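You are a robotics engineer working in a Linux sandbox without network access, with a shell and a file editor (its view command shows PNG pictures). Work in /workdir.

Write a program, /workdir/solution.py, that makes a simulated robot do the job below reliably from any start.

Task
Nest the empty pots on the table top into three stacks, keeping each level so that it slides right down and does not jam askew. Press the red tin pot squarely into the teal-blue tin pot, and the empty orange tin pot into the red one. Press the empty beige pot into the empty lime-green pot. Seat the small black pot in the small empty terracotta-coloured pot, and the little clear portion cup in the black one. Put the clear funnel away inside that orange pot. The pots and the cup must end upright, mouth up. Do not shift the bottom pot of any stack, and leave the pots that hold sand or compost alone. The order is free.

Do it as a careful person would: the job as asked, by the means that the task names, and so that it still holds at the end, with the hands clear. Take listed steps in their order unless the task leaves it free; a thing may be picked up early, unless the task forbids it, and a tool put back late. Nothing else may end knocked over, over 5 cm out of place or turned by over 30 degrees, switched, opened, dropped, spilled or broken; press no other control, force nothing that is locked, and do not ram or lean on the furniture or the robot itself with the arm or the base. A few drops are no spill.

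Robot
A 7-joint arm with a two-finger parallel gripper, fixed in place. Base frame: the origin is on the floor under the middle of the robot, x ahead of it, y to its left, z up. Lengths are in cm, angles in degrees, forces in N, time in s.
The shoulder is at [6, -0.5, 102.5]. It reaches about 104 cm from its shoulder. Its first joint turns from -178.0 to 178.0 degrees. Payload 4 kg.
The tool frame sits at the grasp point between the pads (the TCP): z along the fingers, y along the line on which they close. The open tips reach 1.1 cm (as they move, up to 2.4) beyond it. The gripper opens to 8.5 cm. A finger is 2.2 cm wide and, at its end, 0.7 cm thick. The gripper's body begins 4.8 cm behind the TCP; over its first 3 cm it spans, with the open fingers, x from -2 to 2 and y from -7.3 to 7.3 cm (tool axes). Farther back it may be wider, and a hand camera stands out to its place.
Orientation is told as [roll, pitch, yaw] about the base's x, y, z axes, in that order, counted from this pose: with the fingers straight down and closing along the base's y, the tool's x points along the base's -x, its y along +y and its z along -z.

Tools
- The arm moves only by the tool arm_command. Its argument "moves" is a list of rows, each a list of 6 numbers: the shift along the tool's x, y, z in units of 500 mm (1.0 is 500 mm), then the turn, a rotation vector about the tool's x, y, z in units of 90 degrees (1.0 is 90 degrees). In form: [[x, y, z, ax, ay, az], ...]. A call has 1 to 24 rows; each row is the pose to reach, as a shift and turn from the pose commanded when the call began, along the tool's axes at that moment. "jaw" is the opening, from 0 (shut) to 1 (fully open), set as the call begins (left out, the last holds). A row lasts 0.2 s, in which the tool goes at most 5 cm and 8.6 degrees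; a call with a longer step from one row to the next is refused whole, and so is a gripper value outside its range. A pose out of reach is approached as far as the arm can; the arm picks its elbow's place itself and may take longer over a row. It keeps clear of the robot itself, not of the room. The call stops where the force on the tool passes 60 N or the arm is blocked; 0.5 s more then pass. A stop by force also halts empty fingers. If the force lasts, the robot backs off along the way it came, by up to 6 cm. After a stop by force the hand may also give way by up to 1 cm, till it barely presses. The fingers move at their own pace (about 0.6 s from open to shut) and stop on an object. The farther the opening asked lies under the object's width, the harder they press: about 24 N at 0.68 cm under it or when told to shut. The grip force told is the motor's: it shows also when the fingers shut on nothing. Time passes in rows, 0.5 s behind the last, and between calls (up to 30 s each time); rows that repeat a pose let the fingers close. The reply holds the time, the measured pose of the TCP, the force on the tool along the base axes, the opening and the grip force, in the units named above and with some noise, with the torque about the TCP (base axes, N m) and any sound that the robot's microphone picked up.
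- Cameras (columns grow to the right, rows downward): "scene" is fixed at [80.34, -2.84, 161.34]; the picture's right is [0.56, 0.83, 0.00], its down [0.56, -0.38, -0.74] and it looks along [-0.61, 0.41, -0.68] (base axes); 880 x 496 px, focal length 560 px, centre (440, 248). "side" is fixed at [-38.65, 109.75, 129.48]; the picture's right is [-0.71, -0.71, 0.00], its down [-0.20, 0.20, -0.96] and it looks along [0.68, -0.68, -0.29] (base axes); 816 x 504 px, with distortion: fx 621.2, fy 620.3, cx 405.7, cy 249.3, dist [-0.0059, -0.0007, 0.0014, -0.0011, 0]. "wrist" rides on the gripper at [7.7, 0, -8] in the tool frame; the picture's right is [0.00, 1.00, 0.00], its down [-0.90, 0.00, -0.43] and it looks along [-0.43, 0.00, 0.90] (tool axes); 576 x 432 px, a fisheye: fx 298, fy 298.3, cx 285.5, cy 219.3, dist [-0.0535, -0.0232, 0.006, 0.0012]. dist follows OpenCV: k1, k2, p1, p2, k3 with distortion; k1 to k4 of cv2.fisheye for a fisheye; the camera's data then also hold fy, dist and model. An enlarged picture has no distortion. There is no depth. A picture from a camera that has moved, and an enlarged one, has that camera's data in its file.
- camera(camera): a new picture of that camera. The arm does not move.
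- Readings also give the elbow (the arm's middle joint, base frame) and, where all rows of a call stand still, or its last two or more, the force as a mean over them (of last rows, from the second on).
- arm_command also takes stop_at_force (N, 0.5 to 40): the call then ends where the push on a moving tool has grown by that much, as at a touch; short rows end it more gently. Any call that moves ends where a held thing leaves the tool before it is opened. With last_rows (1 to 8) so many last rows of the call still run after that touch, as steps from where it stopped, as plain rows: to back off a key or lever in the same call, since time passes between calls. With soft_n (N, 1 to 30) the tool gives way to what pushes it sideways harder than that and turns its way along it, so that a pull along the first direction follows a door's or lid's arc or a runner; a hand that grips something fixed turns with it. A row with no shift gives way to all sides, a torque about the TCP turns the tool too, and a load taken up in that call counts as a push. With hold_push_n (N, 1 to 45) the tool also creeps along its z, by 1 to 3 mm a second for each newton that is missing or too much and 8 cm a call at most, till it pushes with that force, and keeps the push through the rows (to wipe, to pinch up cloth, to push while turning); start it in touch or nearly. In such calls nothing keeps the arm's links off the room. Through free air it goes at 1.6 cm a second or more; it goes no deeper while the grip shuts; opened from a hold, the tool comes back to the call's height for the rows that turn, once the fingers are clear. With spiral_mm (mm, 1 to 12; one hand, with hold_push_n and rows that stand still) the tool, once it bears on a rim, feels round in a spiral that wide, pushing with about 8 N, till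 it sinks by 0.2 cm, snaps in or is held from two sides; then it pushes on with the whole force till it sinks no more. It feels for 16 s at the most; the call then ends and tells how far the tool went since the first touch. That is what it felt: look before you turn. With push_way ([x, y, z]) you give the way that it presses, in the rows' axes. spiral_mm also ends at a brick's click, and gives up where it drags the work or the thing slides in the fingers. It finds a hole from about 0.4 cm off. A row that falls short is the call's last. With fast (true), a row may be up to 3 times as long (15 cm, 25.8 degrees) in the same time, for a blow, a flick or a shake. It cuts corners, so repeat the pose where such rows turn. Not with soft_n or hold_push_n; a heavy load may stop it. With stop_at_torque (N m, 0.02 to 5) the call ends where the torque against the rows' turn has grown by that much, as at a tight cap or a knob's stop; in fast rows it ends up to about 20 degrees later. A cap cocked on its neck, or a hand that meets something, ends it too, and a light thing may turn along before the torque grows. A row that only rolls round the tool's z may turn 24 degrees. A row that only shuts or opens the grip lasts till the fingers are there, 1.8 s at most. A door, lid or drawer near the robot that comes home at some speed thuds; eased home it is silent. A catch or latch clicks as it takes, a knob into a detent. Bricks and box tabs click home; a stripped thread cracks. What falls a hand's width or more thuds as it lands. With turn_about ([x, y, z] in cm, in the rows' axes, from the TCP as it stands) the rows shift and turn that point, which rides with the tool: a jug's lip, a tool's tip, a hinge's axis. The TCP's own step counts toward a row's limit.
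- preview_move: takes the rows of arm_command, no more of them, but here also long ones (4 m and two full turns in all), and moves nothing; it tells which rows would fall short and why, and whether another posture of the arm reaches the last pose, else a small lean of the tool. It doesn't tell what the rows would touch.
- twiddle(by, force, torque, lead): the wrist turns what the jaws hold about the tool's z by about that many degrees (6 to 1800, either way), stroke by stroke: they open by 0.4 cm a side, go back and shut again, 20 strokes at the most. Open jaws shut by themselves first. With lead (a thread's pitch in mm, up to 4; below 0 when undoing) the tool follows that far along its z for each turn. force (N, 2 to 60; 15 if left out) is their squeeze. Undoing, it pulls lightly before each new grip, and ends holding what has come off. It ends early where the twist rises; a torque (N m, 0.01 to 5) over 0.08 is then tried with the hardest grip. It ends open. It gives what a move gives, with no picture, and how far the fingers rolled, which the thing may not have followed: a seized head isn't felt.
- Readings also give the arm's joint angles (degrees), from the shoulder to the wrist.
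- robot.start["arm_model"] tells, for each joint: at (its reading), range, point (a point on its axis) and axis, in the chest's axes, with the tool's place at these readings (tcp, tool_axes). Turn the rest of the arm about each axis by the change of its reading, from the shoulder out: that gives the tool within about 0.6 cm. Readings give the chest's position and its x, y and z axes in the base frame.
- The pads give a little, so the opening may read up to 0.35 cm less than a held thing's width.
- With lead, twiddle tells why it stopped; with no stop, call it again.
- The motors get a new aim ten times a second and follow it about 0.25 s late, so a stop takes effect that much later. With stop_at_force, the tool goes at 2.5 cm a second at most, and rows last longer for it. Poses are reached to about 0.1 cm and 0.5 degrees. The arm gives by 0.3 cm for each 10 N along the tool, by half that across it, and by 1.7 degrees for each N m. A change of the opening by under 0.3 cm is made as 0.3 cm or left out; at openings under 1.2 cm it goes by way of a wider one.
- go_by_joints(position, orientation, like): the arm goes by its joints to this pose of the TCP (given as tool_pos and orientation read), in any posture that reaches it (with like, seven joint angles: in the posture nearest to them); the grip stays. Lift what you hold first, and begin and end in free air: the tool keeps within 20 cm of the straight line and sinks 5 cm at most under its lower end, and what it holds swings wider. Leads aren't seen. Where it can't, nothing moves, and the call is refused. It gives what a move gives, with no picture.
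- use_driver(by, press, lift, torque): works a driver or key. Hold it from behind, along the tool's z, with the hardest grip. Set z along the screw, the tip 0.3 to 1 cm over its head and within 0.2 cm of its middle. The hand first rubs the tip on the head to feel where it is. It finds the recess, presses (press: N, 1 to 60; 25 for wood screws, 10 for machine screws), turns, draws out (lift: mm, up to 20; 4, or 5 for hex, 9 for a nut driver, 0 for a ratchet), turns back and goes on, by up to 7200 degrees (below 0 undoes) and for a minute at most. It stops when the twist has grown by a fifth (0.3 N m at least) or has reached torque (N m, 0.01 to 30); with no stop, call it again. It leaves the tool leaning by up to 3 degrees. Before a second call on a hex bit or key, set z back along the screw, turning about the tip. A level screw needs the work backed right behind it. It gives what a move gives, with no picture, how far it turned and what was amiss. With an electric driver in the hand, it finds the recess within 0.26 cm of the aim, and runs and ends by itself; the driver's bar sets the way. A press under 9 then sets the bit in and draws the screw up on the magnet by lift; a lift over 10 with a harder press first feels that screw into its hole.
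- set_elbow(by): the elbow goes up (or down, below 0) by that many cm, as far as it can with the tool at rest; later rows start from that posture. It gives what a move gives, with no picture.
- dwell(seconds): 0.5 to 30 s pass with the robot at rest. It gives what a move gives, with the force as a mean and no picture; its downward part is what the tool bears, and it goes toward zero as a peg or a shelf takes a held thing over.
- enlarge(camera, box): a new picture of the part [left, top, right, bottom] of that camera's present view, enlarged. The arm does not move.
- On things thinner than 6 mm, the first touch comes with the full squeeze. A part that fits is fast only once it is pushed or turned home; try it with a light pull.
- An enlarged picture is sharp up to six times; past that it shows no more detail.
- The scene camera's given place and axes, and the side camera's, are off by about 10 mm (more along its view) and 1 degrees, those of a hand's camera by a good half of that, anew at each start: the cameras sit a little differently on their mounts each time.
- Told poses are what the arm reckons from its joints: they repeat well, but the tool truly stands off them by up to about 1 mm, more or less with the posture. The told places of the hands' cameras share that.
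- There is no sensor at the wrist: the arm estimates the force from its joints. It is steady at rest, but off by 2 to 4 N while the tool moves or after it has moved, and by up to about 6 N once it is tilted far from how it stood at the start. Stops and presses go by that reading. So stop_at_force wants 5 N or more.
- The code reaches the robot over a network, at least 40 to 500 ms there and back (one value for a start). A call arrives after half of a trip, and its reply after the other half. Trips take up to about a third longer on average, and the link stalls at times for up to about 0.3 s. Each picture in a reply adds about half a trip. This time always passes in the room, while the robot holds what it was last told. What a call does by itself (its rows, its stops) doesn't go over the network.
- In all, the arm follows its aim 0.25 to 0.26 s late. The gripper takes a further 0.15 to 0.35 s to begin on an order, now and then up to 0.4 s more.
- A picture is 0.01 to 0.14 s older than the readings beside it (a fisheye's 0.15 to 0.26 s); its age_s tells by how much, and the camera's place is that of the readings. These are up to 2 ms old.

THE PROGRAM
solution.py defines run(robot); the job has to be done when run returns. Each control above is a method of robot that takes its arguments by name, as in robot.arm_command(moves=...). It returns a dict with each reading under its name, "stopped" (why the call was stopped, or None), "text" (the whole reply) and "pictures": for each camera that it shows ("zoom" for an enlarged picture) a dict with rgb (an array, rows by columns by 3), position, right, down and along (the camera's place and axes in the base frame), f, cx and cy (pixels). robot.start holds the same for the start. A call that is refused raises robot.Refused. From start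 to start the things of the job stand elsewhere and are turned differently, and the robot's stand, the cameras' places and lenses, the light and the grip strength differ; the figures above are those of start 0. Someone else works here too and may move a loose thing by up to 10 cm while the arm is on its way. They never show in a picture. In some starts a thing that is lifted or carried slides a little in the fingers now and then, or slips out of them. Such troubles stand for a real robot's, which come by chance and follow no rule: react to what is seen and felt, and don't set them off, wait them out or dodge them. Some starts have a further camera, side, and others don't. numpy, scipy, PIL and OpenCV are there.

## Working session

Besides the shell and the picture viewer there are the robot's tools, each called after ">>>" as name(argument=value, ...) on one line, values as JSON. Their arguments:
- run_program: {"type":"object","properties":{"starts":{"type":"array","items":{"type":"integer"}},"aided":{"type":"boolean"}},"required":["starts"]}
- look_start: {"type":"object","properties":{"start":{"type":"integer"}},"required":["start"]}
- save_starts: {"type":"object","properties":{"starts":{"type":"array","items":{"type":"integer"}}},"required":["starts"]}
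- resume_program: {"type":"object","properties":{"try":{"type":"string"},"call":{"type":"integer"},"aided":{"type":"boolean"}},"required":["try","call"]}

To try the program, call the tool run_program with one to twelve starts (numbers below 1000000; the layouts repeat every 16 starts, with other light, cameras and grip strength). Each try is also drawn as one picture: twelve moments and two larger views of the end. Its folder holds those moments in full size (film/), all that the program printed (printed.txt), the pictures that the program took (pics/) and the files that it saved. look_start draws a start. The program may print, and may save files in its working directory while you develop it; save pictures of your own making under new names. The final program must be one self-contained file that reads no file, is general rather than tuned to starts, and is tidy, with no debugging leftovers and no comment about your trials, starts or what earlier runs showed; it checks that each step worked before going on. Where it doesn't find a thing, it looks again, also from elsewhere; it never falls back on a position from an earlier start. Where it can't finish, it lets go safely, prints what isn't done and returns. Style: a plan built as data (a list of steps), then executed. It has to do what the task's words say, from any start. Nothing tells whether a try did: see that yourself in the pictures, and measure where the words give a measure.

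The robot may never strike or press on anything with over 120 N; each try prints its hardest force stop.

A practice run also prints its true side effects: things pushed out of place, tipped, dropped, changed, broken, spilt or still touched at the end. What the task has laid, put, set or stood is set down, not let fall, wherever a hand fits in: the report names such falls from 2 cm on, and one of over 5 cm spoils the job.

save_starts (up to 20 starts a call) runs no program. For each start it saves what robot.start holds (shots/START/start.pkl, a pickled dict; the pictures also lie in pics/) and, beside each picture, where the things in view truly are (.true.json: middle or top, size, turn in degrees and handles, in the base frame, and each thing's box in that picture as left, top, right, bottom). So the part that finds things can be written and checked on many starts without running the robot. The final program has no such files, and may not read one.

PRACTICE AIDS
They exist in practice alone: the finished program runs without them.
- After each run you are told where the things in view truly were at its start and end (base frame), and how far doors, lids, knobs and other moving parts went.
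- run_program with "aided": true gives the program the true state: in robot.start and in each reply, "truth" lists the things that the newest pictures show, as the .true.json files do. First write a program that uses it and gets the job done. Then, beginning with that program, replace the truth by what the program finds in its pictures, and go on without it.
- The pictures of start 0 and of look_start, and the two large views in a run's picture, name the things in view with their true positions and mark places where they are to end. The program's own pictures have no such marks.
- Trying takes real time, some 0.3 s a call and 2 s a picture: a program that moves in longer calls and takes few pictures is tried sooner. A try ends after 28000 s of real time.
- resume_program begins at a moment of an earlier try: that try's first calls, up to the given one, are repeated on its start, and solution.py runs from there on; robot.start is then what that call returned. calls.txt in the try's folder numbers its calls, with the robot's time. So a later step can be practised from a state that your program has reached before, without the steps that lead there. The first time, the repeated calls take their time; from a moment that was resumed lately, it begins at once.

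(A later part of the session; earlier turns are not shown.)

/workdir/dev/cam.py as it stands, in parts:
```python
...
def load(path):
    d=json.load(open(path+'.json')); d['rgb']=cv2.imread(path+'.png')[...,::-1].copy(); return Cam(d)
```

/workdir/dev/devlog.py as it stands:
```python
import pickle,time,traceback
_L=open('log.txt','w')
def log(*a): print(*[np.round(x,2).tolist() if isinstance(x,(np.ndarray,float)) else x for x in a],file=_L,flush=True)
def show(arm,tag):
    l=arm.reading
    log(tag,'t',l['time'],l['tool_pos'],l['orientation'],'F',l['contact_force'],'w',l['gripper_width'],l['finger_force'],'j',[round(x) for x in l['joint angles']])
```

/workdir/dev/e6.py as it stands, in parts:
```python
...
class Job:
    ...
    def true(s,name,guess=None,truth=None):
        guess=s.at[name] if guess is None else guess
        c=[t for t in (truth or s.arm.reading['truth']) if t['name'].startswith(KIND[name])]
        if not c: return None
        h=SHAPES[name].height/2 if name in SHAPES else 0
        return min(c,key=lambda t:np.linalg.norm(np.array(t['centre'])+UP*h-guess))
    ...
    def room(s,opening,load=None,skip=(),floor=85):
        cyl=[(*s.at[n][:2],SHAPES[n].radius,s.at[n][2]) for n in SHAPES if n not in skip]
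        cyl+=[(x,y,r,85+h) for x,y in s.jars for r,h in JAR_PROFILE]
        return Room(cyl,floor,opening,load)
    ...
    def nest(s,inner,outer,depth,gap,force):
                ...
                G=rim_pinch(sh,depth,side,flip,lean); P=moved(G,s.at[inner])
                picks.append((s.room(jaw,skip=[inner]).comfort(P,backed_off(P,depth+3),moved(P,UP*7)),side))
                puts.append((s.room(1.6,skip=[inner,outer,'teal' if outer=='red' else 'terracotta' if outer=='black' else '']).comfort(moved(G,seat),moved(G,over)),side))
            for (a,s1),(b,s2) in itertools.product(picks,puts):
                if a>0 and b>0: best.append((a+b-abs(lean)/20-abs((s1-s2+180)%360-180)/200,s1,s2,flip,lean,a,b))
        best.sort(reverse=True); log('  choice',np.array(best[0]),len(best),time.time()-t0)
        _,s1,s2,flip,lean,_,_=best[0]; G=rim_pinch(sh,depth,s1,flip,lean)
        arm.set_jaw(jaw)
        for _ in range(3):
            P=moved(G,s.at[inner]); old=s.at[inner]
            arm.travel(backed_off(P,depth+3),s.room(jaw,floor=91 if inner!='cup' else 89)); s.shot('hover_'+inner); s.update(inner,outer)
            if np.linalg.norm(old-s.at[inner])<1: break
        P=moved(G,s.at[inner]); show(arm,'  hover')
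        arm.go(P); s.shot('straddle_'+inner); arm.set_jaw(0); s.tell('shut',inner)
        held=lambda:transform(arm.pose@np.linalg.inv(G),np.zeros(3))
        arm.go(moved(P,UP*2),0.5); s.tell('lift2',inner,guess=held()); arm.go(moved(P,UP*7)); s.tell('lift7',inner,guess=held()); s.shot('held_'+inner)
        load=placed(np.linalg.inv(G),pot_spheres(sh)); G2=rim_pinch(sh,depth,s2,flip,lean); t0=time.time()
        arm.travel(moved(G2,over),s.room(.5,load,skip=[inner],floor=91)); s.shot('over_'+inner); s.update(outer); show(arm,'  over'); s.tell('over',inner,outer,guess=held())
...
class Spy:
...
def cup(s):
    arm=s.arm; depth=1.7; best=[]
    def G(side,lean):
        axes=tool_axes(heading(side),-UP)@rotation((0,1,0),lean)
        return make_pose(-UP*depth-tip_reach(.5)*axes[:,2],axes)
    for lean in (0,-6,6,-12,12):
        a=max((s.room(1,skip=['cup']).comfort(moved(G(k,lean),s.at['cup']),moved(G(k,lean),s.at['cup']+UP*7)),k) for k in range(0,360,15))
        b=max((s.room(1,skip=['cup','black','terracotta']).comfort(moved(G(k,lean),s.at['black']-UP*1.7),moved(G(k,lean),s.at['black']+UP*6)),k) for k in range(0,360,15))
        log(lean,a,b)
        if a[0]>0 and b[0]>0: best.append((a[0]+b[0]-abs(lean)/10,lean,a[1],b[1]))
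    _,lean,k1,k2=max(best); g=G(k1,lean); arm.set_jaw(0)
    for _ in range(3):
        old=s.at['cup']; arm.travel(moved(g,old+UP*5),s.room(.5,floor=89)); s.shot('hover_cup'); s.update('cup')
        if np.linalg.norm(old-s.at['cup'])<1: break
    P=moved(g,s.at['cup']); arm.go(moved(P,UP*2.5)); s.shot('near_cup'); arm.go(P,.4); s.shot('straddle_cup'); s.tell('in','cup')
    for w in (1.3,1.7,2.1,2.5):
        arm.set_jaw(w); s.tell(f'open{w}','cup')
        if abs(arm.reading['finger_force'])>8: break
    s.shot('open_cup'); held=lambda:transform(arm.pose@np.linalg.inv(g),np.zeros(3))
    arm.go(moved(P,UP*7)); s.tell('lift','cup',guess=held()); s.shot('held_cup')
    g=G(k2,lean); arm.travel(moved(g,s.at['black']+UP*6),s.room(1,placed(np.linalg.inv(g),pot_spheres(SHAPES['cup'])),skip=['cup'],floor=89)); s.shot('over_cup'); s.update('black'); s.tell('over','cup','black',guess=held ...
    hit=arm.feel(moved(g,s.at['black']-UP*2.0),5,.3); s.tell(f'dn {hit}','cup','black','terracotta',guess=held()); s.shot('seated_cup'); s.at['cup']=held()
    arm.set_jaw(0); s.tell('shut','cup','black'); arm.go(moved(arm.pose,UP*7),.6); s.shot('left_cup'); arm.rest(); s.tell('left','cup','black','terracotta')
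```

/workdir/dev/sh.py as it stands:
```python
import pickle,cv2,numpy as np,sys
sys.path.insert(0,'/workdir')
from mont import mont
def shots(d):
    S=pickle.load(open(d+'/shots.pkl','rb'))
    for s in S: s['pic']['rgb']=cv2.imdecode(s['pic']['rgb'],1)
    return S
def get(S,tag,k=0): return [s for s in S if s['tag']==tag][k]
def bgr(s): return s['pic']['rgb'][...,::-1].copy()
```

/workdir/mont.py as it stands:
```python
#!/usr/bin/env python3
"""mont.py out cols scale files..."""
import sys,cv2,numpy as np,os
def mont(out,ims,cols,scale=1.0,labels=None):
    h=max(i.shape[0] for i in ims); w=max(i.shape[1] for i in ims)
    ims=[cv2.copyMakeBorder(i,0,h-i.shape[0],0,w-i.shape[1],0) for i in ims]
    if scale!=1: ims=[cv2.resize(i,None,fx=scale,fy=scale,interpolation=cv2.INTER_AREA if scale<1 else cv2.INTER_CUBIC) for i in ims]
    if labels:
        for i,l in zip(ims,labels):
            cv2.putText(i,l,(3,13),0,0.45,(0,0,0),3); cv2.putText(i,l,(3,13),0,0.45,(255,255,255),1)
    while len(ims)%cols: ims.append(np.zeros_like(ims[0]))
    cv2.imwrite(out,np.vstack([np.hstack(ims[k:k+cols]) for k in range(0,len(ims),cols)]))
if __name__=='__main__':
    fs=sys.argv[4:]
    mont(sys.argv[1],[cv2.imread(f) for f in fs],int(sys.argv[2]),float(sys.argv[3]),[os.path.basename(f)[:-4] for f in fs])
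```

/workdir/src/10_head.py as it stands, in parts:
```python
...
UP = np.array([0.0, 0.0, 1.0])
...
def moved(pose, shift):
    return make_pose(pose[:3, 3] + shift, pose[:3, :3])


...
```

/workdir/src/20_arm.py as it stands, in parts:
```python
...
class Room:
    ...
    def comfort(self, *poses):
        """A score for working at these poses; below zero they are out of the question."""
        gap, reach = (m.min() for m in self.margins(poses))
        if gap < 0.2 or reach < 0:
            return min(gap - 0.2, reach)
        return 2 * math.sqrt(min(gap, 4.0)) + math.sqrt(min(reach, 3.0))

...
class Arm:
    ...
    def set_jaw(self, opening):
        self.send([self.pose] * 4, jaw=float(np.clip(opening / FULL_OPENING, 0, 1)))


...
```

View /workdir/v/a.png

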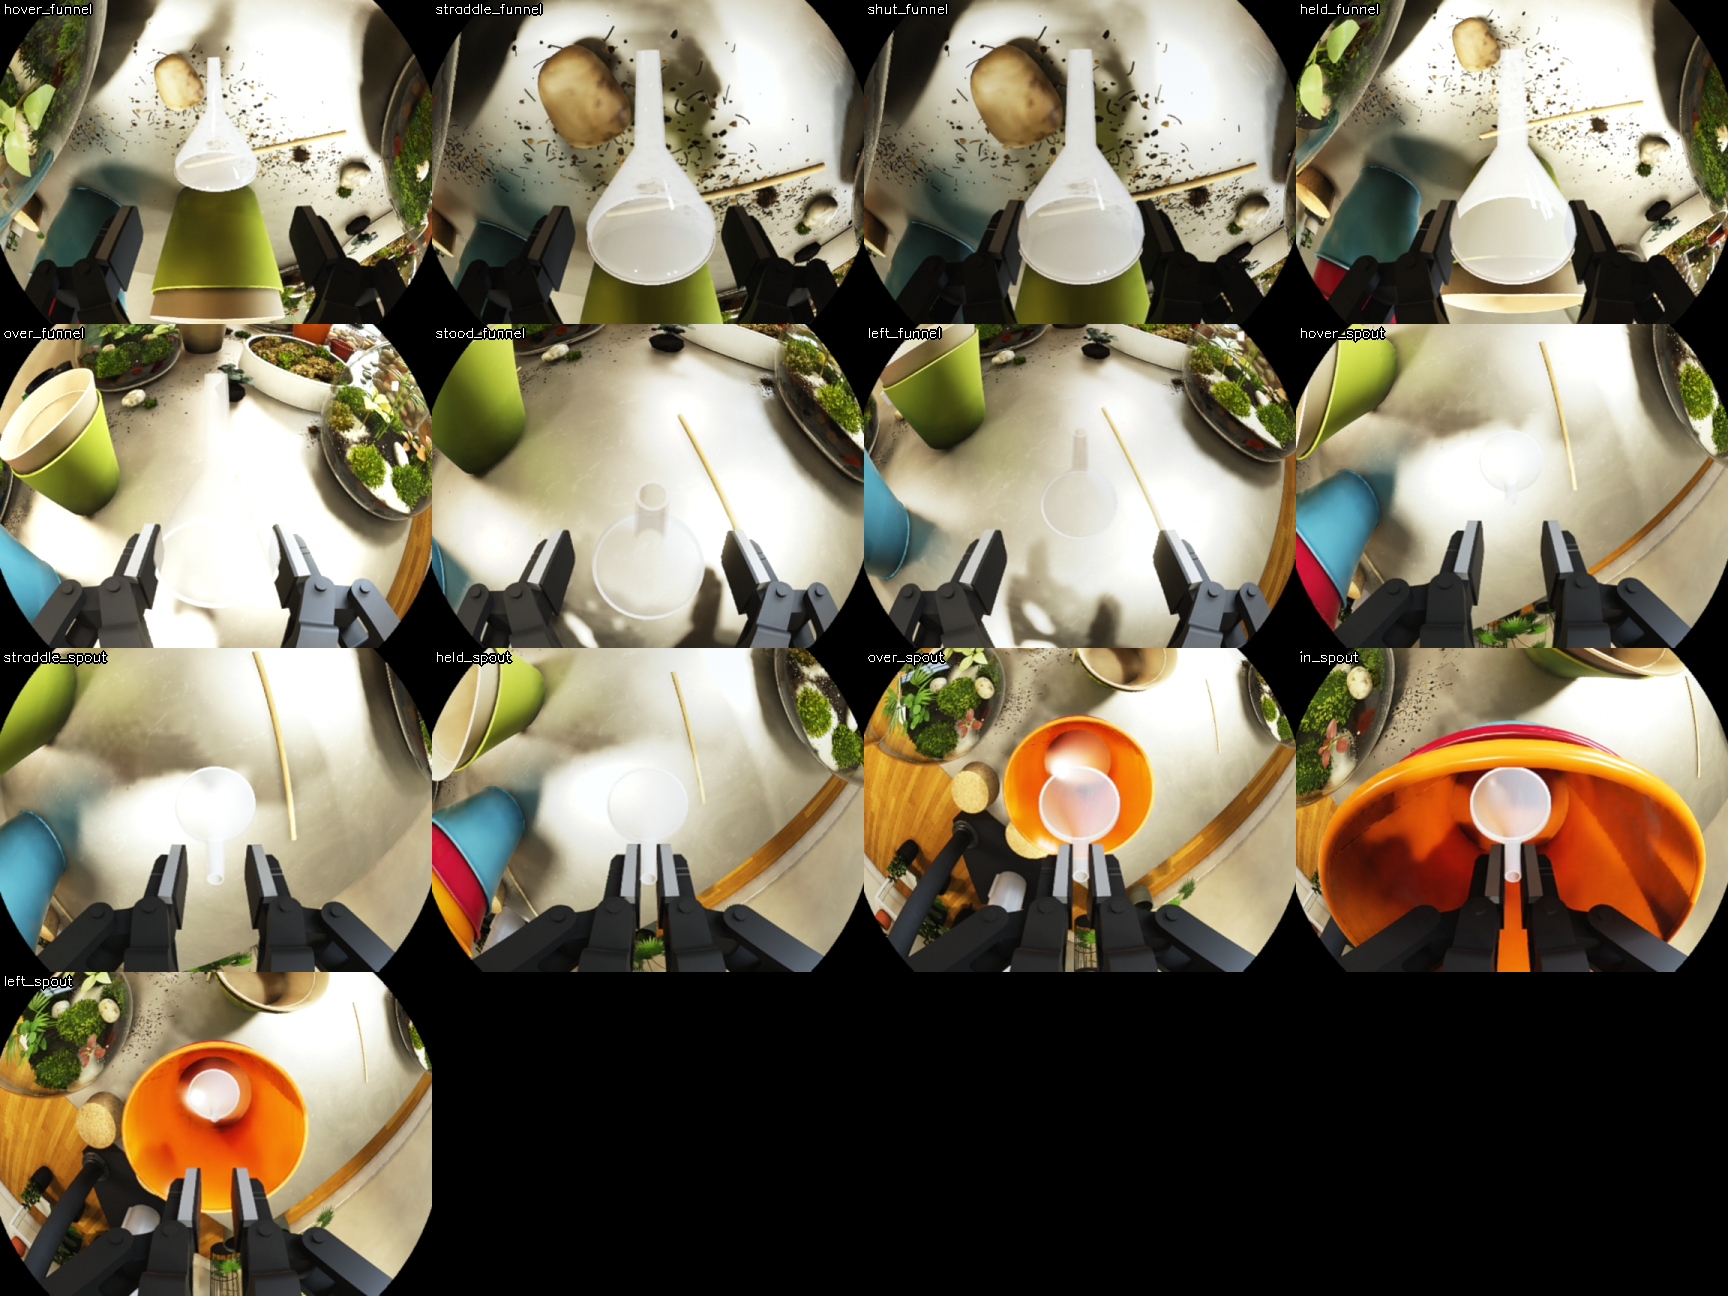

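```bash
cd /workdir; python - <<'E'
import json,glob,numpy as np
for k in range(16):
    T={}
    for f in glob.glob(f'shots/{k}/pics/*.true.json'):
        d=json.load(open(f)); d=d if isinstance(d,list) else d.get('things',d)
        for t in d: T[(t['name'],tuple(t.get('centre',t.get('middle'))))]=t
    o=[]
    for (n,c),t in sorted(T.items()):
        if any(n.startswith(x) for x in ('spare','portion','funnel','tin','fibre')):
            o.append(f"{n[:3]}{t['size'][2]:.1f}({c[0]:.0f},{c[1]:.0f}) r{np.hypot(c[0]-6,c[1]):.0f}")
    print(k,' '.join(o))
E
```

```text
0 fib11.0(32,56) r62 fib10.6(46,62) r74 fun8.0(21,62) r64 por4.2(8,69) r69 spa6.2(12,76) r76 spa6.2(62,43) r70 tin13.2(26,40) r45 tin13.2(38,23) r39 tin13.4(48,45) r62
1 fib11.0(32,49) r55 fib10.6(46,55) r68 fun8.0(21,55) r57 por4.2(8,62) r62 spa6.2(15,67) r68 spa6.2(62,32) r64 tin13.2(26,33) r39 tin13.2(37,21) r38 tin13.4(48,38) r57
2 fib11.0(32,49) r55 fib10.6(46,55) r68 fun8.0(21,55) r57 por4.2(8,62) r62 spa6.2(13,70) r70 spa6.2(62,36) r66 tin13.2(26,33) r39 tin13.2(42,17) r39 tin13.4(48,38) r57
3 fib11.0(32,49) r55 fib10.6(46,55) r68 fun8.0(21,55) r57 por4.2(8,62) r62 spa6.2(15,67) r68 spa6.2(62,36) r66 tin13.2(26,33) r39 tin13.2(40,22) r41 tin13.4(48,38) r57
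4 fib11.0(28,52) r57 fib10.6(43,58) r69 fun8.0(17,58) r59 por4.2(4,65) r65 spa6.2(12,69) r69 spa6.2(58,40) r65 tin13.2(23,37) r40 tin13.2(34,20) r34 tin13.4(44,42) r56
5 fib11.0(28,52) r57 fib10.6(43,58) r69 fun8.0(17,58) r59 por4.2(4,65) r65 spa6.2(11,71) r71 spa6.2(56,32) r59 tin13.2(23,37) r40 tin13.2(36,23) r38 tin13.4(44,42) r56
6 fib11.0(35,45) r54 fib10.6(50,51) r67 fun8.0(24,51) r54 por4.2(11,58) r58 spa6.2(18,64) r65 spa6.2(65,32) r67 tin13.2(30,30) r38 tin13.2(44,13) r40 tin13.4(51,35) r57
7 fib11.0(35,45) r54 fib10.6(50,51) r67 fun8.0(24,51) r54 por4.2(11,58) r58 spa6.2(16,66) r67 spa6.2(65,32) r67 tin13.2(30,30) r38 tin13.2(44,13) r40 tin13.4(51,35) r57
8 fib11.0(35,52) r60 fib10.6(50,58) r73 fun8.0(24,58) r61 por4.2(11,65) r65 spa6.2(16,73) r74 spa6.2(65,40) r71 tin13.2(30,37) r44 tin13.2(43,19) r42 tin13.4(51,42) r61
9 fib11.0(39,49) r59 fib10.6(53,55) r72 fun8.0(28,55) r59 por4.2(15,62) r62 spa6.2(20,68) r70 spa6.2(69,36) r72 tin13.2(33,33) r43 tin13.2(48,18) r45 tin13.4(54,38) r62
10 fib11.0(32,49) r55 fib10.6(46,55) r68 fun8.0(21,55) r57 por4.2(8,62) r62 spa6.2(14,68) r69 spa6.2(62,33) r65 tin13.2(26,33) r39 tin13.2(42,16) r40 tin13.4(48,38) r57
11 fib11.0(35,45) r54 fib10.6(50,51) r67 fun8.0(24,51) r54 por4.2(11,58) r58 spa6.2(18,64) r65 spa6.2(65,32) r67 tin13.2(30,30) r38 tin13.2(43,13) r39 tin13.4(51,35) r57
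12 fib11.0(28,52) r57 fib10.6(43,58) r69 fun8.0(17,58) r59 por4.2(4,65) r65 spa6.2(11,71) r71 spa6.2(58,40) r65 tin13.2(23,37) r40 tin13.2(34,27) r39 tin13.4(44,42) r56
13 fib11.0(35,45) r54 fib10.6(50,51) r67 fun8.0(24,51) r54 por4.2(11,58) r58 spa6.2(16,65) r66 spa6.2(64,27) r64 tin13.2(30,30) r38 tin13.2(44,14) r41 tin13.4(51,35) r57
14 fib11.0(35,45) r54 fib10.6(50,51) r67 fun8.0(24,51) r54 por4.2(11,58) r58 spa6.2(18,64) r65 spa6.2(65,32) r67 tin13.2(30,30) r38 tin13.2(43,12) r39 tin13.4(51,35) r57
15 fib11.0(57,17) r54 fib10.6(71,11) r66 fun8.0(54,29) r56 por4.2(49,43) r61 spa6.2(58,42) r67 spa6.2(64,-16) r60 tin13.2(39,-10) r35 tin13.2(42,10) r37 tin13.4(61,-1) r55
```

```bash
cd /workdir; python - <<'E'
s=open('dev/e6.py').read()
a=s.index("    for lean in (0,-6,6,-12,12):"); b=s.index("    for _ in range(3):\n        old=s.at['cup']")
s=s[:a]+'''    lean=7; a=max((s.room(1,skip=['cup']).comfort(moved(G(k,lean),s.at['cup']),moved(G(k,lean),s.at['cup']+UP*7)),k) for k in range(0,360,15))
    b=max((s.room(1,skip=['cup','black','terracotta']).comfort(moved(G(k,17),s.at['black']-UP*1.7),moved(G(k,17),s.at['black']+UP*6)),k) for k in range(0,360,15))
    log(a,b); k1,k2=a[1],b[1]; g=G(k1,lean); arm.set_jaw(0)
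'''+s[b:]
s=s.replace("g=G(k2,lean); arm.travel","g=G(k2,17); arm.travel")
open('dev/e6.py','w').write(s)
E
cat src/10_head.py src/20_arm.py dev/devlog.py dev/e6.py > solution.py
```

```text
(no output)
```

>>> resume_program(try="006_start0", call=132, aided=true)

```text
start 0: the program ran to its end; ended at 288 s after 30 calls; force stops 0; side effects: none; picture: runs/009_start0/film.png
truly, at the start (base frame, cm): tin plant pot middle [47.5, 45.4, 91.7], turned -25.0 degrees; tin plant pot middle [26.2, 40.3, 91.6], turned 135.0 degrees; tin plant pot middle [37.5, 22.7, 91.6], turned 44.0 degrees; fibre plant pot middle [46.4, 61.7, 90.3], turned 135.0 degrees; fibre plant pot middle [31.8, 55.9, 90.5], turned 135.0 degrees; spare nursery pot middle [61.5, 43.1, 88.1], turned 135.0 degrees; spare nursery pot middle [11.6, 76.2, 88.1], turned -43.0 degrees; portion cup middle [7.8, 68.6, 87.1], turned 135.0 degrees; funnel middle [20.9, 61.8, 86.6], turned 100.0 degrees; planting stick middle [25.3, 26.2, 85.2], turned 99.0 degrees; cork stopper middle [17.8, 26.2, 87.2], turned -175.0 degrees
truly, at the end (base frame, cm): tin plant pot middle [26.3, 40.2, 95.4], turned -22.0 degrees; tin plant pot middle [26.2, 40.2, 91.6], turned 135.0 degrees; tin plant pot middle [26.3, 40.2, 98.1], turned 47.0 degrees; fibre plant pot middle [31.9, 56.0, 93.2], turned 91.0 degrees; fibre plant pot middle [31.8, 56.0, 90.5], turned 135.0 degrees; spare nursery pot middle [11.6, 76.4, 90.4], turned 135.0 degrees; spare nursery pot middle [11.7, 76.4, 88.1], turned -45.0 degrees; portion cup middle [11.6, 76.4, 89.8], turned 97.0 degrees; funnel middle [20.9, 61.8, 86.6], turned 100.0 degrees; pebble middle [25.4, 85.8, 91.1], turned -57.0 degrees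; pebble middle [30.3, 77.5, 91.0], turned -157.0 degrees; pebble middle [17.7, 60.7, 85.9], turned 173.0 degrees; terrarium middle [30.3, 84.7, 98.5], turned 135.0 degrees; pebble middle [29.4, 86.9, 90.7], turned -161.0 degrees; planting stick middle [26.8, 63.8, 85.2], turned 78.0 degrees; moss scrap middle [28.9, 66.4, 85.4], turned -156.0 degrees
```

```bash
cd /workdir; tail -n +3 runs/009_start0/log.txt | cut -c1-260; python - <<'E'
import sys; sys.path.insert(0,'dev')
from sh import *
S=shots('runs/009_start0'); 
mont('v/a.png',[bgr(s) for s in S if s['cam']=='wrist'],3,0.8,[s['tag'] for s in S if s['cam']=='wrist'])
E
```

```text
(2.6994176967147436, 30) (4.887362350827669, 345)
   SLIDE 245.2 portion cup [4.91, 7.1, 1.81] tilt 0 foot 85.0 w 0.0 19.1
   MOVED cup [7.8, 68.6, 89.2] [13.7, 66.4, 89.2] 0
   SLIDE 249.7 funnel [2.78, 0.03, -0.12] tilt 71 foot 81.6 w 0.0 19.4
   SLIDE 252.7 funnel [-0.23, -0.14, 2.5] tilt 71 foot 81.6 w 0.0 19.1
   SLIDE 255.6 funnel [-0.32, 0.04, 2.47] tilt 71 foot 81.6 w 0.0 19.2
  in     t=255.6 z=89.97 F=[3.7, -1.1, -1.1] w=0.0/19.2 cup [13.7, 66.4, 87.1] y137.0 t0 [85.0, 89.2]
  open1.3 t=258.1 z=89.98 F=[4.3, -0.3, -0.7] w=1.28/0.2 cup [13.8, 66.4, 87.1] y138.0 t0 [85.0, 89.2]
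  open1.7 t=259.9 z=89.99 F=[3.9, -0.1, -1.0] w=1.6/0.1 cup [13.8, 66.3, 87.1] y140.0 t0 [85.0, 89.3]
  open2.1 t=261.8 z=90.01 F=[3.5, 0.0, -0.4] w=2.12/0.1 cup [13.9, 66.3, 87.1] y140.0 t0 [85.0, 89.3]
  open2.5 t=263.4 z=90.0 F=[3.4, 0.3, 1.3] w=2.52/0.0 cup [13.9, 66.3, 87.1] y139.0 t0 [85.0, 89.3]
  lift   t=266.9 z=96.86 F=[1.2, 0.3, -1.6] w=2.56/0.0 cup [13.9, 66.3, 94.0] y139.0 t1 [91.8, 96.2]
  over   t=273.5 z=100.24 F=[1.9, -2.3, 0.2] w=2.56/0.0 cup [11.6, 76.1, 97.4] y95.0 t9 [94.8, 100.1] black [11.6, 76.4, 90.4] y134.0 t1 [87.2, 93.7]
  dn True t=280.8 z=92.78 F=[1.9, -1.6, 1.3] w=2.56/0.0 cup [11.6, 76.3, 90.0] y95.0 t9 [87.4, 92.6] black [11.6, 76.4, 90.3] y135.0 t1 [87.1, 93.6] terracotta [11.7, 76.4, 88.1] y-45.0 t0 [85.0, 91.2]
  shut   t=283.4 z=92.81 F=[1.8, -1.4, 1.0] w=0.0/19.2 cup [11.6, 76.4, 89.8] y97.0 t1 [87.6, 92.0] black [11.6, 76.4, 90.4] y135.0 t1 [87.1, 93.6]
   SLIDE 286.7 spare nursery pot [2.06, -0.03, -6.63] tilt 1 foot 87.1 w 0.0 19.5
  left   t=288.4 z=99.76 F=[2.0, -2.2, 0.3] w=0.0/19.7 cup [11.6, 76.4, 89.8] y97.0 t1 [87.6, 92.0] black [11.6, 76.4, 90.4] y135.0 t1 [87.1, 93.6] terracotta [11.7, 76.4, 88.1] y-45.0 t0 [85.0, 91.2]
```

View /workdir/v/a.png

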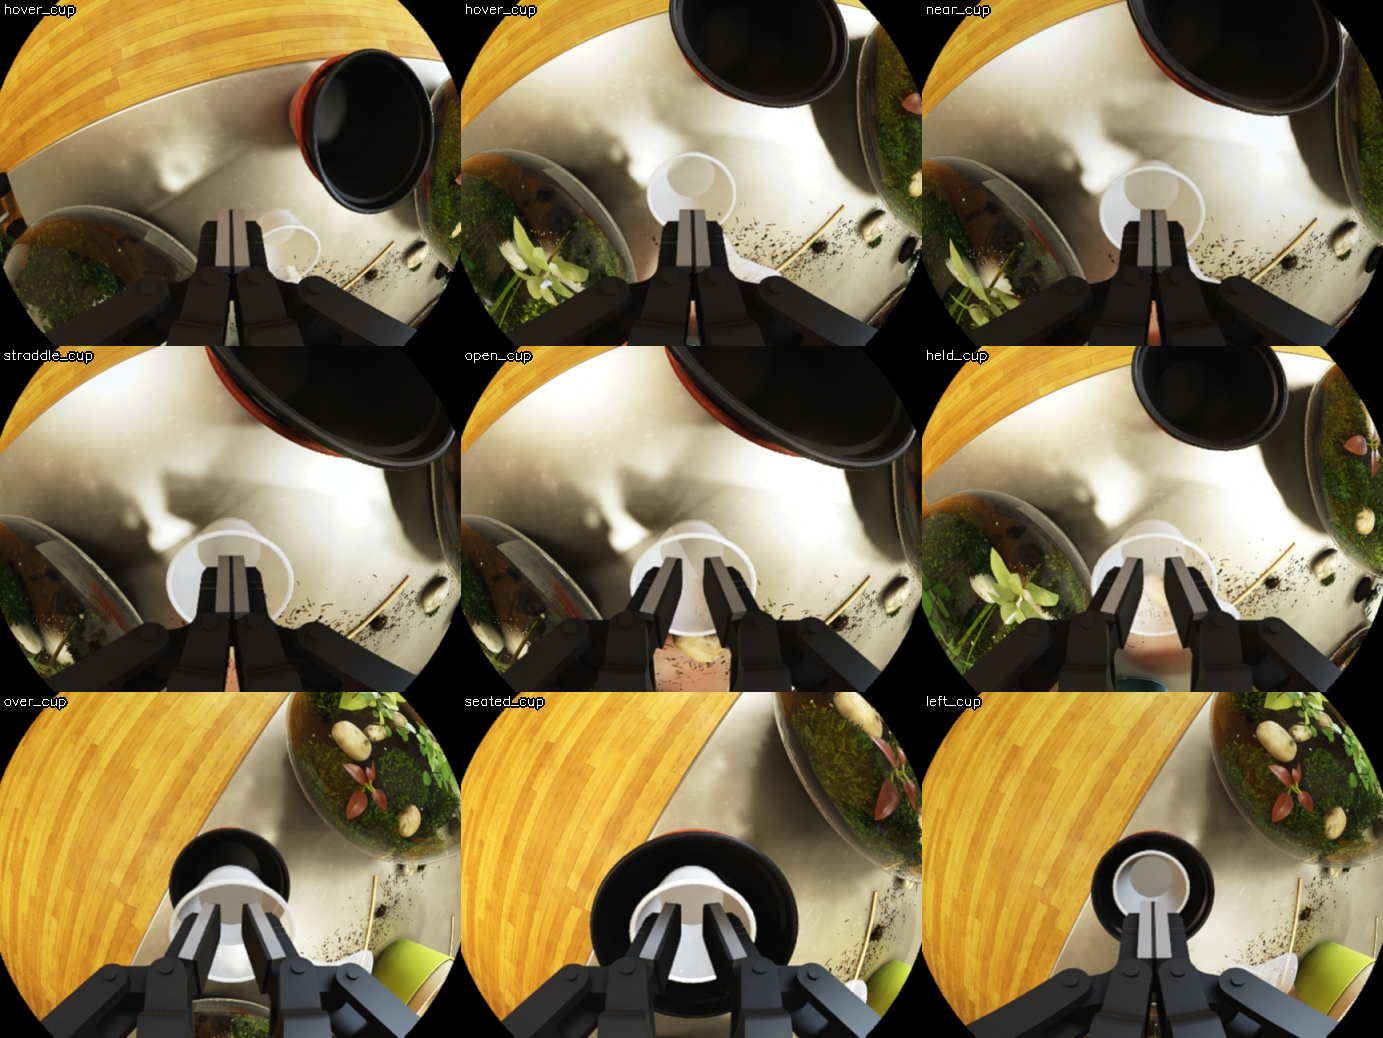

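```bash
cd /workdir; for k in 0 1 6 15; do echo == $k; awk '/== funnel/{exit} /== nest|SLIDE|MOVED|FAILED|!!|lift|over   t/' runs/006_start$k/log.txt | cut -c1-170; done | head -120; python - <<'E'
import sys; sys.path.insert(0,'dev')
from sh import *
ims=[];L=[]
for k in (0,1,15):
    S=shots(f'runs/006_start{k}')
    for t in ('survey1','survey3','survey5'):
        ims.append(bgr(get(S,t))); L.append(f'{k} {t}')
mont('v/a.png',ims,3,1,L)
E
```

```text
== 0
== nest red teal
  lift2  t=63.1 z=99.81 F=[0.4, -1.2, -2.2] w=0.32/19.9 red [47.3, 45.4, 93.5] y-21.0 t1 [86.7, 100.4]
  lift7  t=64.9 z=104.81 F=[2.7, -0.2, -4.2] w=0.32/20.0 red [47.3, 45.3, 98.5] y-22.0 t1 [91.7, 105.4]
  over   t=71.7 z=112.6 F=[0.7, -1.3, -0.5] w=0.32/20.0 red [26.0, 40.4, 106.4] y-22.0 t1 [99.5, 113.2] teal [26.2, 40.3, 91.6] y135.0 t0 [85.0, 98.2]
== nest orange red
  lift2  t=107.0 z=100.27 F=[2.1, -2.1, -2.1] w=0.4/20.0 orange [37.4, 22.6, 93.5] y47.0 t1 [86.8, 100.3]
  lift7  t=108.8 z=105.33 F=[2.6, -1.3, -2.3] w=0.4/20.8 orange [37.4, 22.6, 98.6] y47.0 t1 [91.8, 105.4]
  over   t=116.0 z=116.9 F=[1.4, 1.4, -2.5] w=0.4/20.2 orange [26.2, 40.1, 110.1] y47.0 t2 [103.3, 117.0] red [26.3, 40.2, 95.4] y-22.0 t0 [88.6, 102.2]
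== nest beige lime
  lift2  t=156.1 z=98.28 F=[0.3, 0.1, -1.6] w=0.4/20.8 beige [46.1, 61.7, 92.1] y137.0 t1 [86.6, 97.6]
  lift7  t=157.9 z=103.38 F=[2.0, -1.4, -2.9] w=0.4/20.7 beige [46.1, 61.7, 97.2] y137.0 t2 [91.7, 102.7]
  over   t=164.4 z=108.76 F=[1.2, -2.0, -1.7] w=0.4/20.3 beige [31.7, 56.1, 102.6] y91.0 t2 [97.1, 108.1] lime [31.8, 55.9, 90.5] y135.0 t0 [85.0, 96.0]
== nest black terracotta
  lift2  t=202.4 z=93.93 F=[2.4, -1.2, -1.0] w=0.53/20.9 black [61.4, 43.1, 90.2] y138.0 t1 [87.0, 93.4]
  lift7  t=204.1 z=98.95 F=[2.1, 0.2, -2.2] w=0.53/21.2 black [61.4, 43.0, 95.2] y138.0 t1 [92.0, 98.4]
  over   t=216.4 z=99.76 F=[2.4, -2.0, -0.6] w=0.48/20.8 black [11.6, 76.2, 96.0] y136.0 t2 [92.7, 99.2] terracotta [11.6, 76.2, 88.1] y-43.0 t0 [85.0, 91.2]
== nest cup black
   MOVED cup [7.8, 68.6, 89.2] [13.7, 66.4, 89.2] 0
  lift2  t=255.1 z=92.65 F=[1.5, -1.3, -0.2] w=0.63/23.3 cup [13.8, 66.3, 89.2] y139.0 t2 [86.9, 91.4]
  lift7  t=256.9 z=97.63 F=[1.3, 0.0, -1.1] w=0.63/22.9 cup [13.9, 66.3, 94.1] y139.0 t2 [91.9, 96.4]
  over   t=264.5 z=100.63 F=[1.2, -1.2, -0.7] w=0.63/22.8 cup [11.6, 76.2, 97.2] y64.0 t2 [94.9, 99.4] black [11.6, 76.4, 90.4] y134.0 t1 [87.2, 93.7]
   MOVED cup [11.26, 77.19, 92.11] [10.8, 75.8, 95.9] 1
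== 1
== nest red teal
   MOVED red [47.5, 38.4, 98.4] [41.2, 36.3, 98.4] 0
  lift2  t=52.8 z=99.79 F=[-2.7, -2.1, -0.2] w=0.29/37.4 red [41.3, 36.4, 93.6] y-26.0 t1 [86.9, 100.4]
  lift7  t=54.4 z=104.86 F=[-2.2, -4.1, -0.4] w=0.29/36.8 red [41.3, 36.4, 98.7] y-25.0 t1 [91.9, 105.5]
  over   t=59.9 z=112.48 F=[-2.9, -2.5, 0.4] w=0.29/36.0 red [26.3, 33.3, 106.3] y-26.0 t1 [99.5, 113.1] teal [26.2, 33.2, 91.6] y135.0 t0 [85.0, 98.2]
== nest orange red
  lift2  t=91.3 z=100.3 F=[-3.4, -2.7, -0.2] w=0.29/37.5 orange [37.1, 21.1, 93.5] y-131.0 t1 [86.8, 100.3]
  lift7  t=92.8 z=105.34 F=[-2.2, -3.9, -0.4] w=0.29/37.4 orange [37.1, 21.1, 98.6] y-131.0 t1 [91.9, 105.4]
  over   t=98.6 z=116.95 F=[-2.9, -4.3, 0.2] w=0.29/37.4 orange [26.1, 33.2, 110.2] y-131.0 t1 [103.5, 117.0] red [26.2, 33.3, 95.4] y-26.0 t0 [88.7, 102.2]
== nest beige lime
  lift2  t=132.2 z=98.23 F=[-3.4, -3.0, -0.2] w=0.52/39.7 beige [46.4, 54.6, 92.2] y135.0 t1 [86.8, 97.6]
  lift7  t=133.7 z=103.15 F=[-4.2, -3.5, 1.1] w=0.52/39.5 beige [46.3, 54.6, 97.1] y136.0 t1 [91.6, 102.6]
  over   t=138.6 z=108.81 F=[-2.5, -2.1, -1.1] w=0.52/39.9 beige [31.8, 48.7, 102.8] y165.0 t1 [97.4, 108.2] lime [31.8, 48.8, 90.5] y135.0 t0 [85.0, 96.0]
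== nest black terracotta
  lift2  t=168.4 z=93.8 F=[-2.3, -1.8, 0.3] w=0.52/38.8 black [61.9, 31.8, 90.0] y-67.0 t2 [86.7, 93.2]
  lift7  t=170.0 z=98.79 F=[-1.7, -4.9, -0.5] w=0.52/39.5 black [61.8, 31.9, 95.0] y-67.0 t2 [91.7, 98.3]
  over   t=182.0 z=99.63 F=[-2.8, -1.2, 1.0] w=0.52/39.7 black [14.8, 67.2, 95.8] y-67.0 t2 [92.5, 99.1] terracotta [14.8, 67.2, 88.1] y135.0 t0 [85.0, 91.2]
== nest cup black
  lift2  t=210.9 z=92.52 F=[-3.6, -2.0, 1.5] w=0.56/40.5 cup [7.7, 61.6, 89.1] y135.0 t0 [86.9, 91.2]
  lift7  t=212.5 z=97.48 F=[-3.6, -3.7, 1.0] w=0.56/40.5 cup [7.7, 61.5, 94.1] y135.0 t1 [91.9, 96.2]
  over   t=218.9 z=100.59 F=[-1.1, -3.6, 1.5] w=0.56/40.4 cup [14.7, 67.0, 97.2] y-164.0 t0 [95.0, 99.3] black [14.8, 67.2, 90.4] y-67.0 t0 [87.3, 93.6]
   MOVED cup [15.53, 67.75, 94.08] [14.9, 67.2, 91.9] 0
== 6
== nest red teal
  lift2  t=52.3 z=99.87 F=[-0.2, -1.0, -1.6] w=0.47/20.7 red [50.9, 34.8, 93.7] y-24.0 t1 [86.8, 100.5]
  lift7  t=54.0 z=104.87 F=[0.8, -0.6, -1.0] w=0.47/20.6 red [50.8, 34.8, 98.7] y-24.0 t1 [91.8, 105.5]
  over   t=60.9 z=112.52 F=[0.3, 0.9, -2.1] w=0.44/20.2 red [29.5, 29.7, 106.3] y-20.0 t1 [99.4, 113.2] teal [29.7, 29.7, 91.6] y135.0 t0 [85.0, 98.2]
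== nest orange red
  lift2  t=92.8 z=100.35 F=[-0.3, 0.0, -2.6] w=0.29/18.8 orange [43.7, 13.2, 93.6] y49.0 t1 [86.8, 100.4]
  lift7  t=94.4 z=105.38 F=[-0.2, 0.6, -0.7] w=0.29/18.4 orange [43.8, 13.2, 98.6] y49.0 t1 [91.8, 105.4]
  over   t=101.0 z=116.81 F=[-0.4, -0.4, -2.2] w=0.29/18.4 orange [29.8, 29.8, 110.0] y49.0 t1 [103.2, 116.8] red [29.8, 29.6, 95.4] y-20.0 t1 [88.7, 102.2]
   SLIDE 106.7 tin plant pot [0.03, -0.05, -0.61] tilt 1 foot 92.9 w 0.29 18.3
   SLIDE 113.1 tin plant pot [0.11, -0.14, 0.51] tilt 1 foot 91.3 w 0.31 18.8
== nest beige lime
  lift2  t=135.3 z=98.2 F=[-0.1, -0.2, -1.4] w=0.47/20.8 beige [49.9, 51.0, 92.1] y137.0 t1 [86.7, 97.6]
  lift7  t=136.9 z=103.12 F=[-1.2, 0.4, -1.2] w=0.47/20.8 beige [49.9, 51.1, 97.1] y137.0 t1 [91.6, 102.5]
  over   t=143.2 z=108.72 F=[-0.1, 0.1, -0.6] w=0.47/20.3 beige [35.4, 45.2, 102.7] y167.0 t1 [97.2, 108.1] lime [35.4, 45.3, 90.5] y135.0 t0 [85.0, 96.0]
== nest black terracotta
  lift2  t=174.9 z=93.81 F=[0.6, 0.5, -1.0] w=0.44/19.9 black [65.1, 32.5, 90.0] y134.0 t1 [86.8, 93.3]
  lift7  t=176.5 z=98.85 F=[0.7, 0.3, -1.5] w=0.44/19.6 black [65.1, 32.4, 95.1] y134.0 t2 [91.8, 98.4]
  over   t=187.4 z=99.47 F=[0.3, 0.1, -0.9] w=0.44/19.3 black [18.3, 63.5, 95.7] y134.0 t2 [92.4, 99.0] terracotta [18.4, 63.6, 88.1] y135.0 t0 [85.0, 91.2]
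== nest cup black
  lift2  t=217.5 z=92.56 F=[0.2, 2.0, -0.2] w=0.6/21.5 cup [11.3, 58.1, 89.1] y134.0 t0 [87.0, 91.3]
  lift7  t=219.1 z=97.43 F=[0.9, -0.4, -0.5] w=0.6/21.8 cup [11.2, 58.1, 94.0] y134.0 t1 [91.9, 96.2]
  over   t=224.4 z=100.52 F=[-0.5, -0.1, -1.1] w=0.6/21.8 cup [18.4, 63.7, 97.1] y179.0 t1 [94.9, 99.2] black [18.5, 63.7, 90.4] y134.0 t0 [87.3, 93.6]
   MOVED cup [19.36, 63.65, 92.18] [18.4, 63.8, 96.1] 1
== 15
== nest red teal
  lift2  t=58.6 z=99.8 F=[-0.8, -0.8, -3.5] w=0.32/35.4 red [60.9, -1.1, 93.6] y-73.0 t1 [86.8, 100.4]
   SLIDE 60.4 tin plant pot [0.08, -0.01, -0.57] tilt 2 foot 91.2 w 0.29 35.2
  lift7  t=60.4 z=104.84 F=[0.4, 0.6, -1.6] w=0.29/35.2 red [60.6, -1.2, 98.1] y-73.0 t2 [91.2, 105.1]
  over   t=67.0 z=112.5 F=[0.2, 1.0, -2.7] w=0.29/34.8 red [42.0, 10.3, 105.8] y-73.0 t1 [98.9, 112.7] teal [42.0, 10.0, 91.6] y90.0 t0 [85.0, 98.2]
== nest orange red
  lift2  t=101.7 z=100.36 F=[0.0, 1.0, -2.3] w=0.41/36.4 orange [39.3, -10.1, 93.5] y103.0 t1 [86.7, 100.3]
  lift7  t=103.5 z=105.34 F=[-1.4, -0.3, -2.3] w=0.41/36.5 orange [39.2, -10.1, 98.5] y103.0 t1 [91.7, 105.3]
   SLIDE 109.4 tin plant pot [0.04, 0.06, -0.51] tilt 1 foot 102.9 w 0.29 35.4
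  over   t=112.5 z=116.99 F=[0.5, -0.6, -1.8] w=0.29/34.6 orange [41.8, 10.1, 109.7] y101.0 t1 [102.9, 116.5] red [42.0, 9.9, 95.4] y-72.0 t0 [88.7, 102.1]
== nest beige lime
  lift2  t=153.4 z=98.27 F=[-1.3, -1.3, -3.4] w=0.49/37.5 beige [71.3, 10.9, 92.3] y92.0 t1 [86.8, 97.7]
  lift7  t=155.3 z=103.21 F=[0.7, 0.2, -1.5] w=0.49/37.4 beige [71.3, 10.9, 97.2] y92.0 t1 [91.8, 102.7]
  over   t=161.9 z=108.68 F=[0.1, 0.2, -2.9] w=0.52/37.2 beige [57.0, 16.9, 102.7] y136.0 t1 [97.2, 108.1] lime [57.0, 17.0, 90.5] y90.0 t0 [85.0, 96.0]
== nest black terracotta
  lift2  t=200.9 z=93.88 F=[0.0, -1.0, -2.0] w=0.55/37.0 black [64.0, -15.8, 90.0] y99.0 t2 [86.7, 93.3]
  lift7  t=202.7 z=98.83 F=[0.3, -0.4, -1.6] w=0.55/37.8 black [64.1, -16.0, 95.0] y99.0 t2 [91.7, 98.2]
  over   t=215.1 z=99.53 F=[0.1, -0.4, -1.4] w=0.55/37.6 black [58.1, 42.0, 95.7] y99.0 t1 [92.4, 98.9] terracotta [58.0, 42.0, 88.1] y90.0 t0 [85.0, 91.2]
== nest cup black
  lift2  t=250.1 z=92.54 F=[0.2, -0.4, -0.9] w=0.55/38.4 cup [49.0, 43.2, 89.2] y90.0 t1 [87.0, 91.4]
  lift7  t=253.2 z=97.51 F=[1.1, 0.0, -1.7] w=0.55/38.7 cup [48.9, 43.3, 94.2] y91.0 t0 [92.0, 96.3]
  over   t=259.8 z=100.55 F=[0.4, -0.8, -0.9] w=0.55/38.6 cup [57.9, 42.1, 97.2] y150.0 t1 [95.0, 99.3] black [58.1, 42.1, 90.4] y99.0 t0 [87.3, 93.6]
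   MOVED cup [59.0, 41.97, 94.17] [58.1, 42.2, 91.9] 0
```

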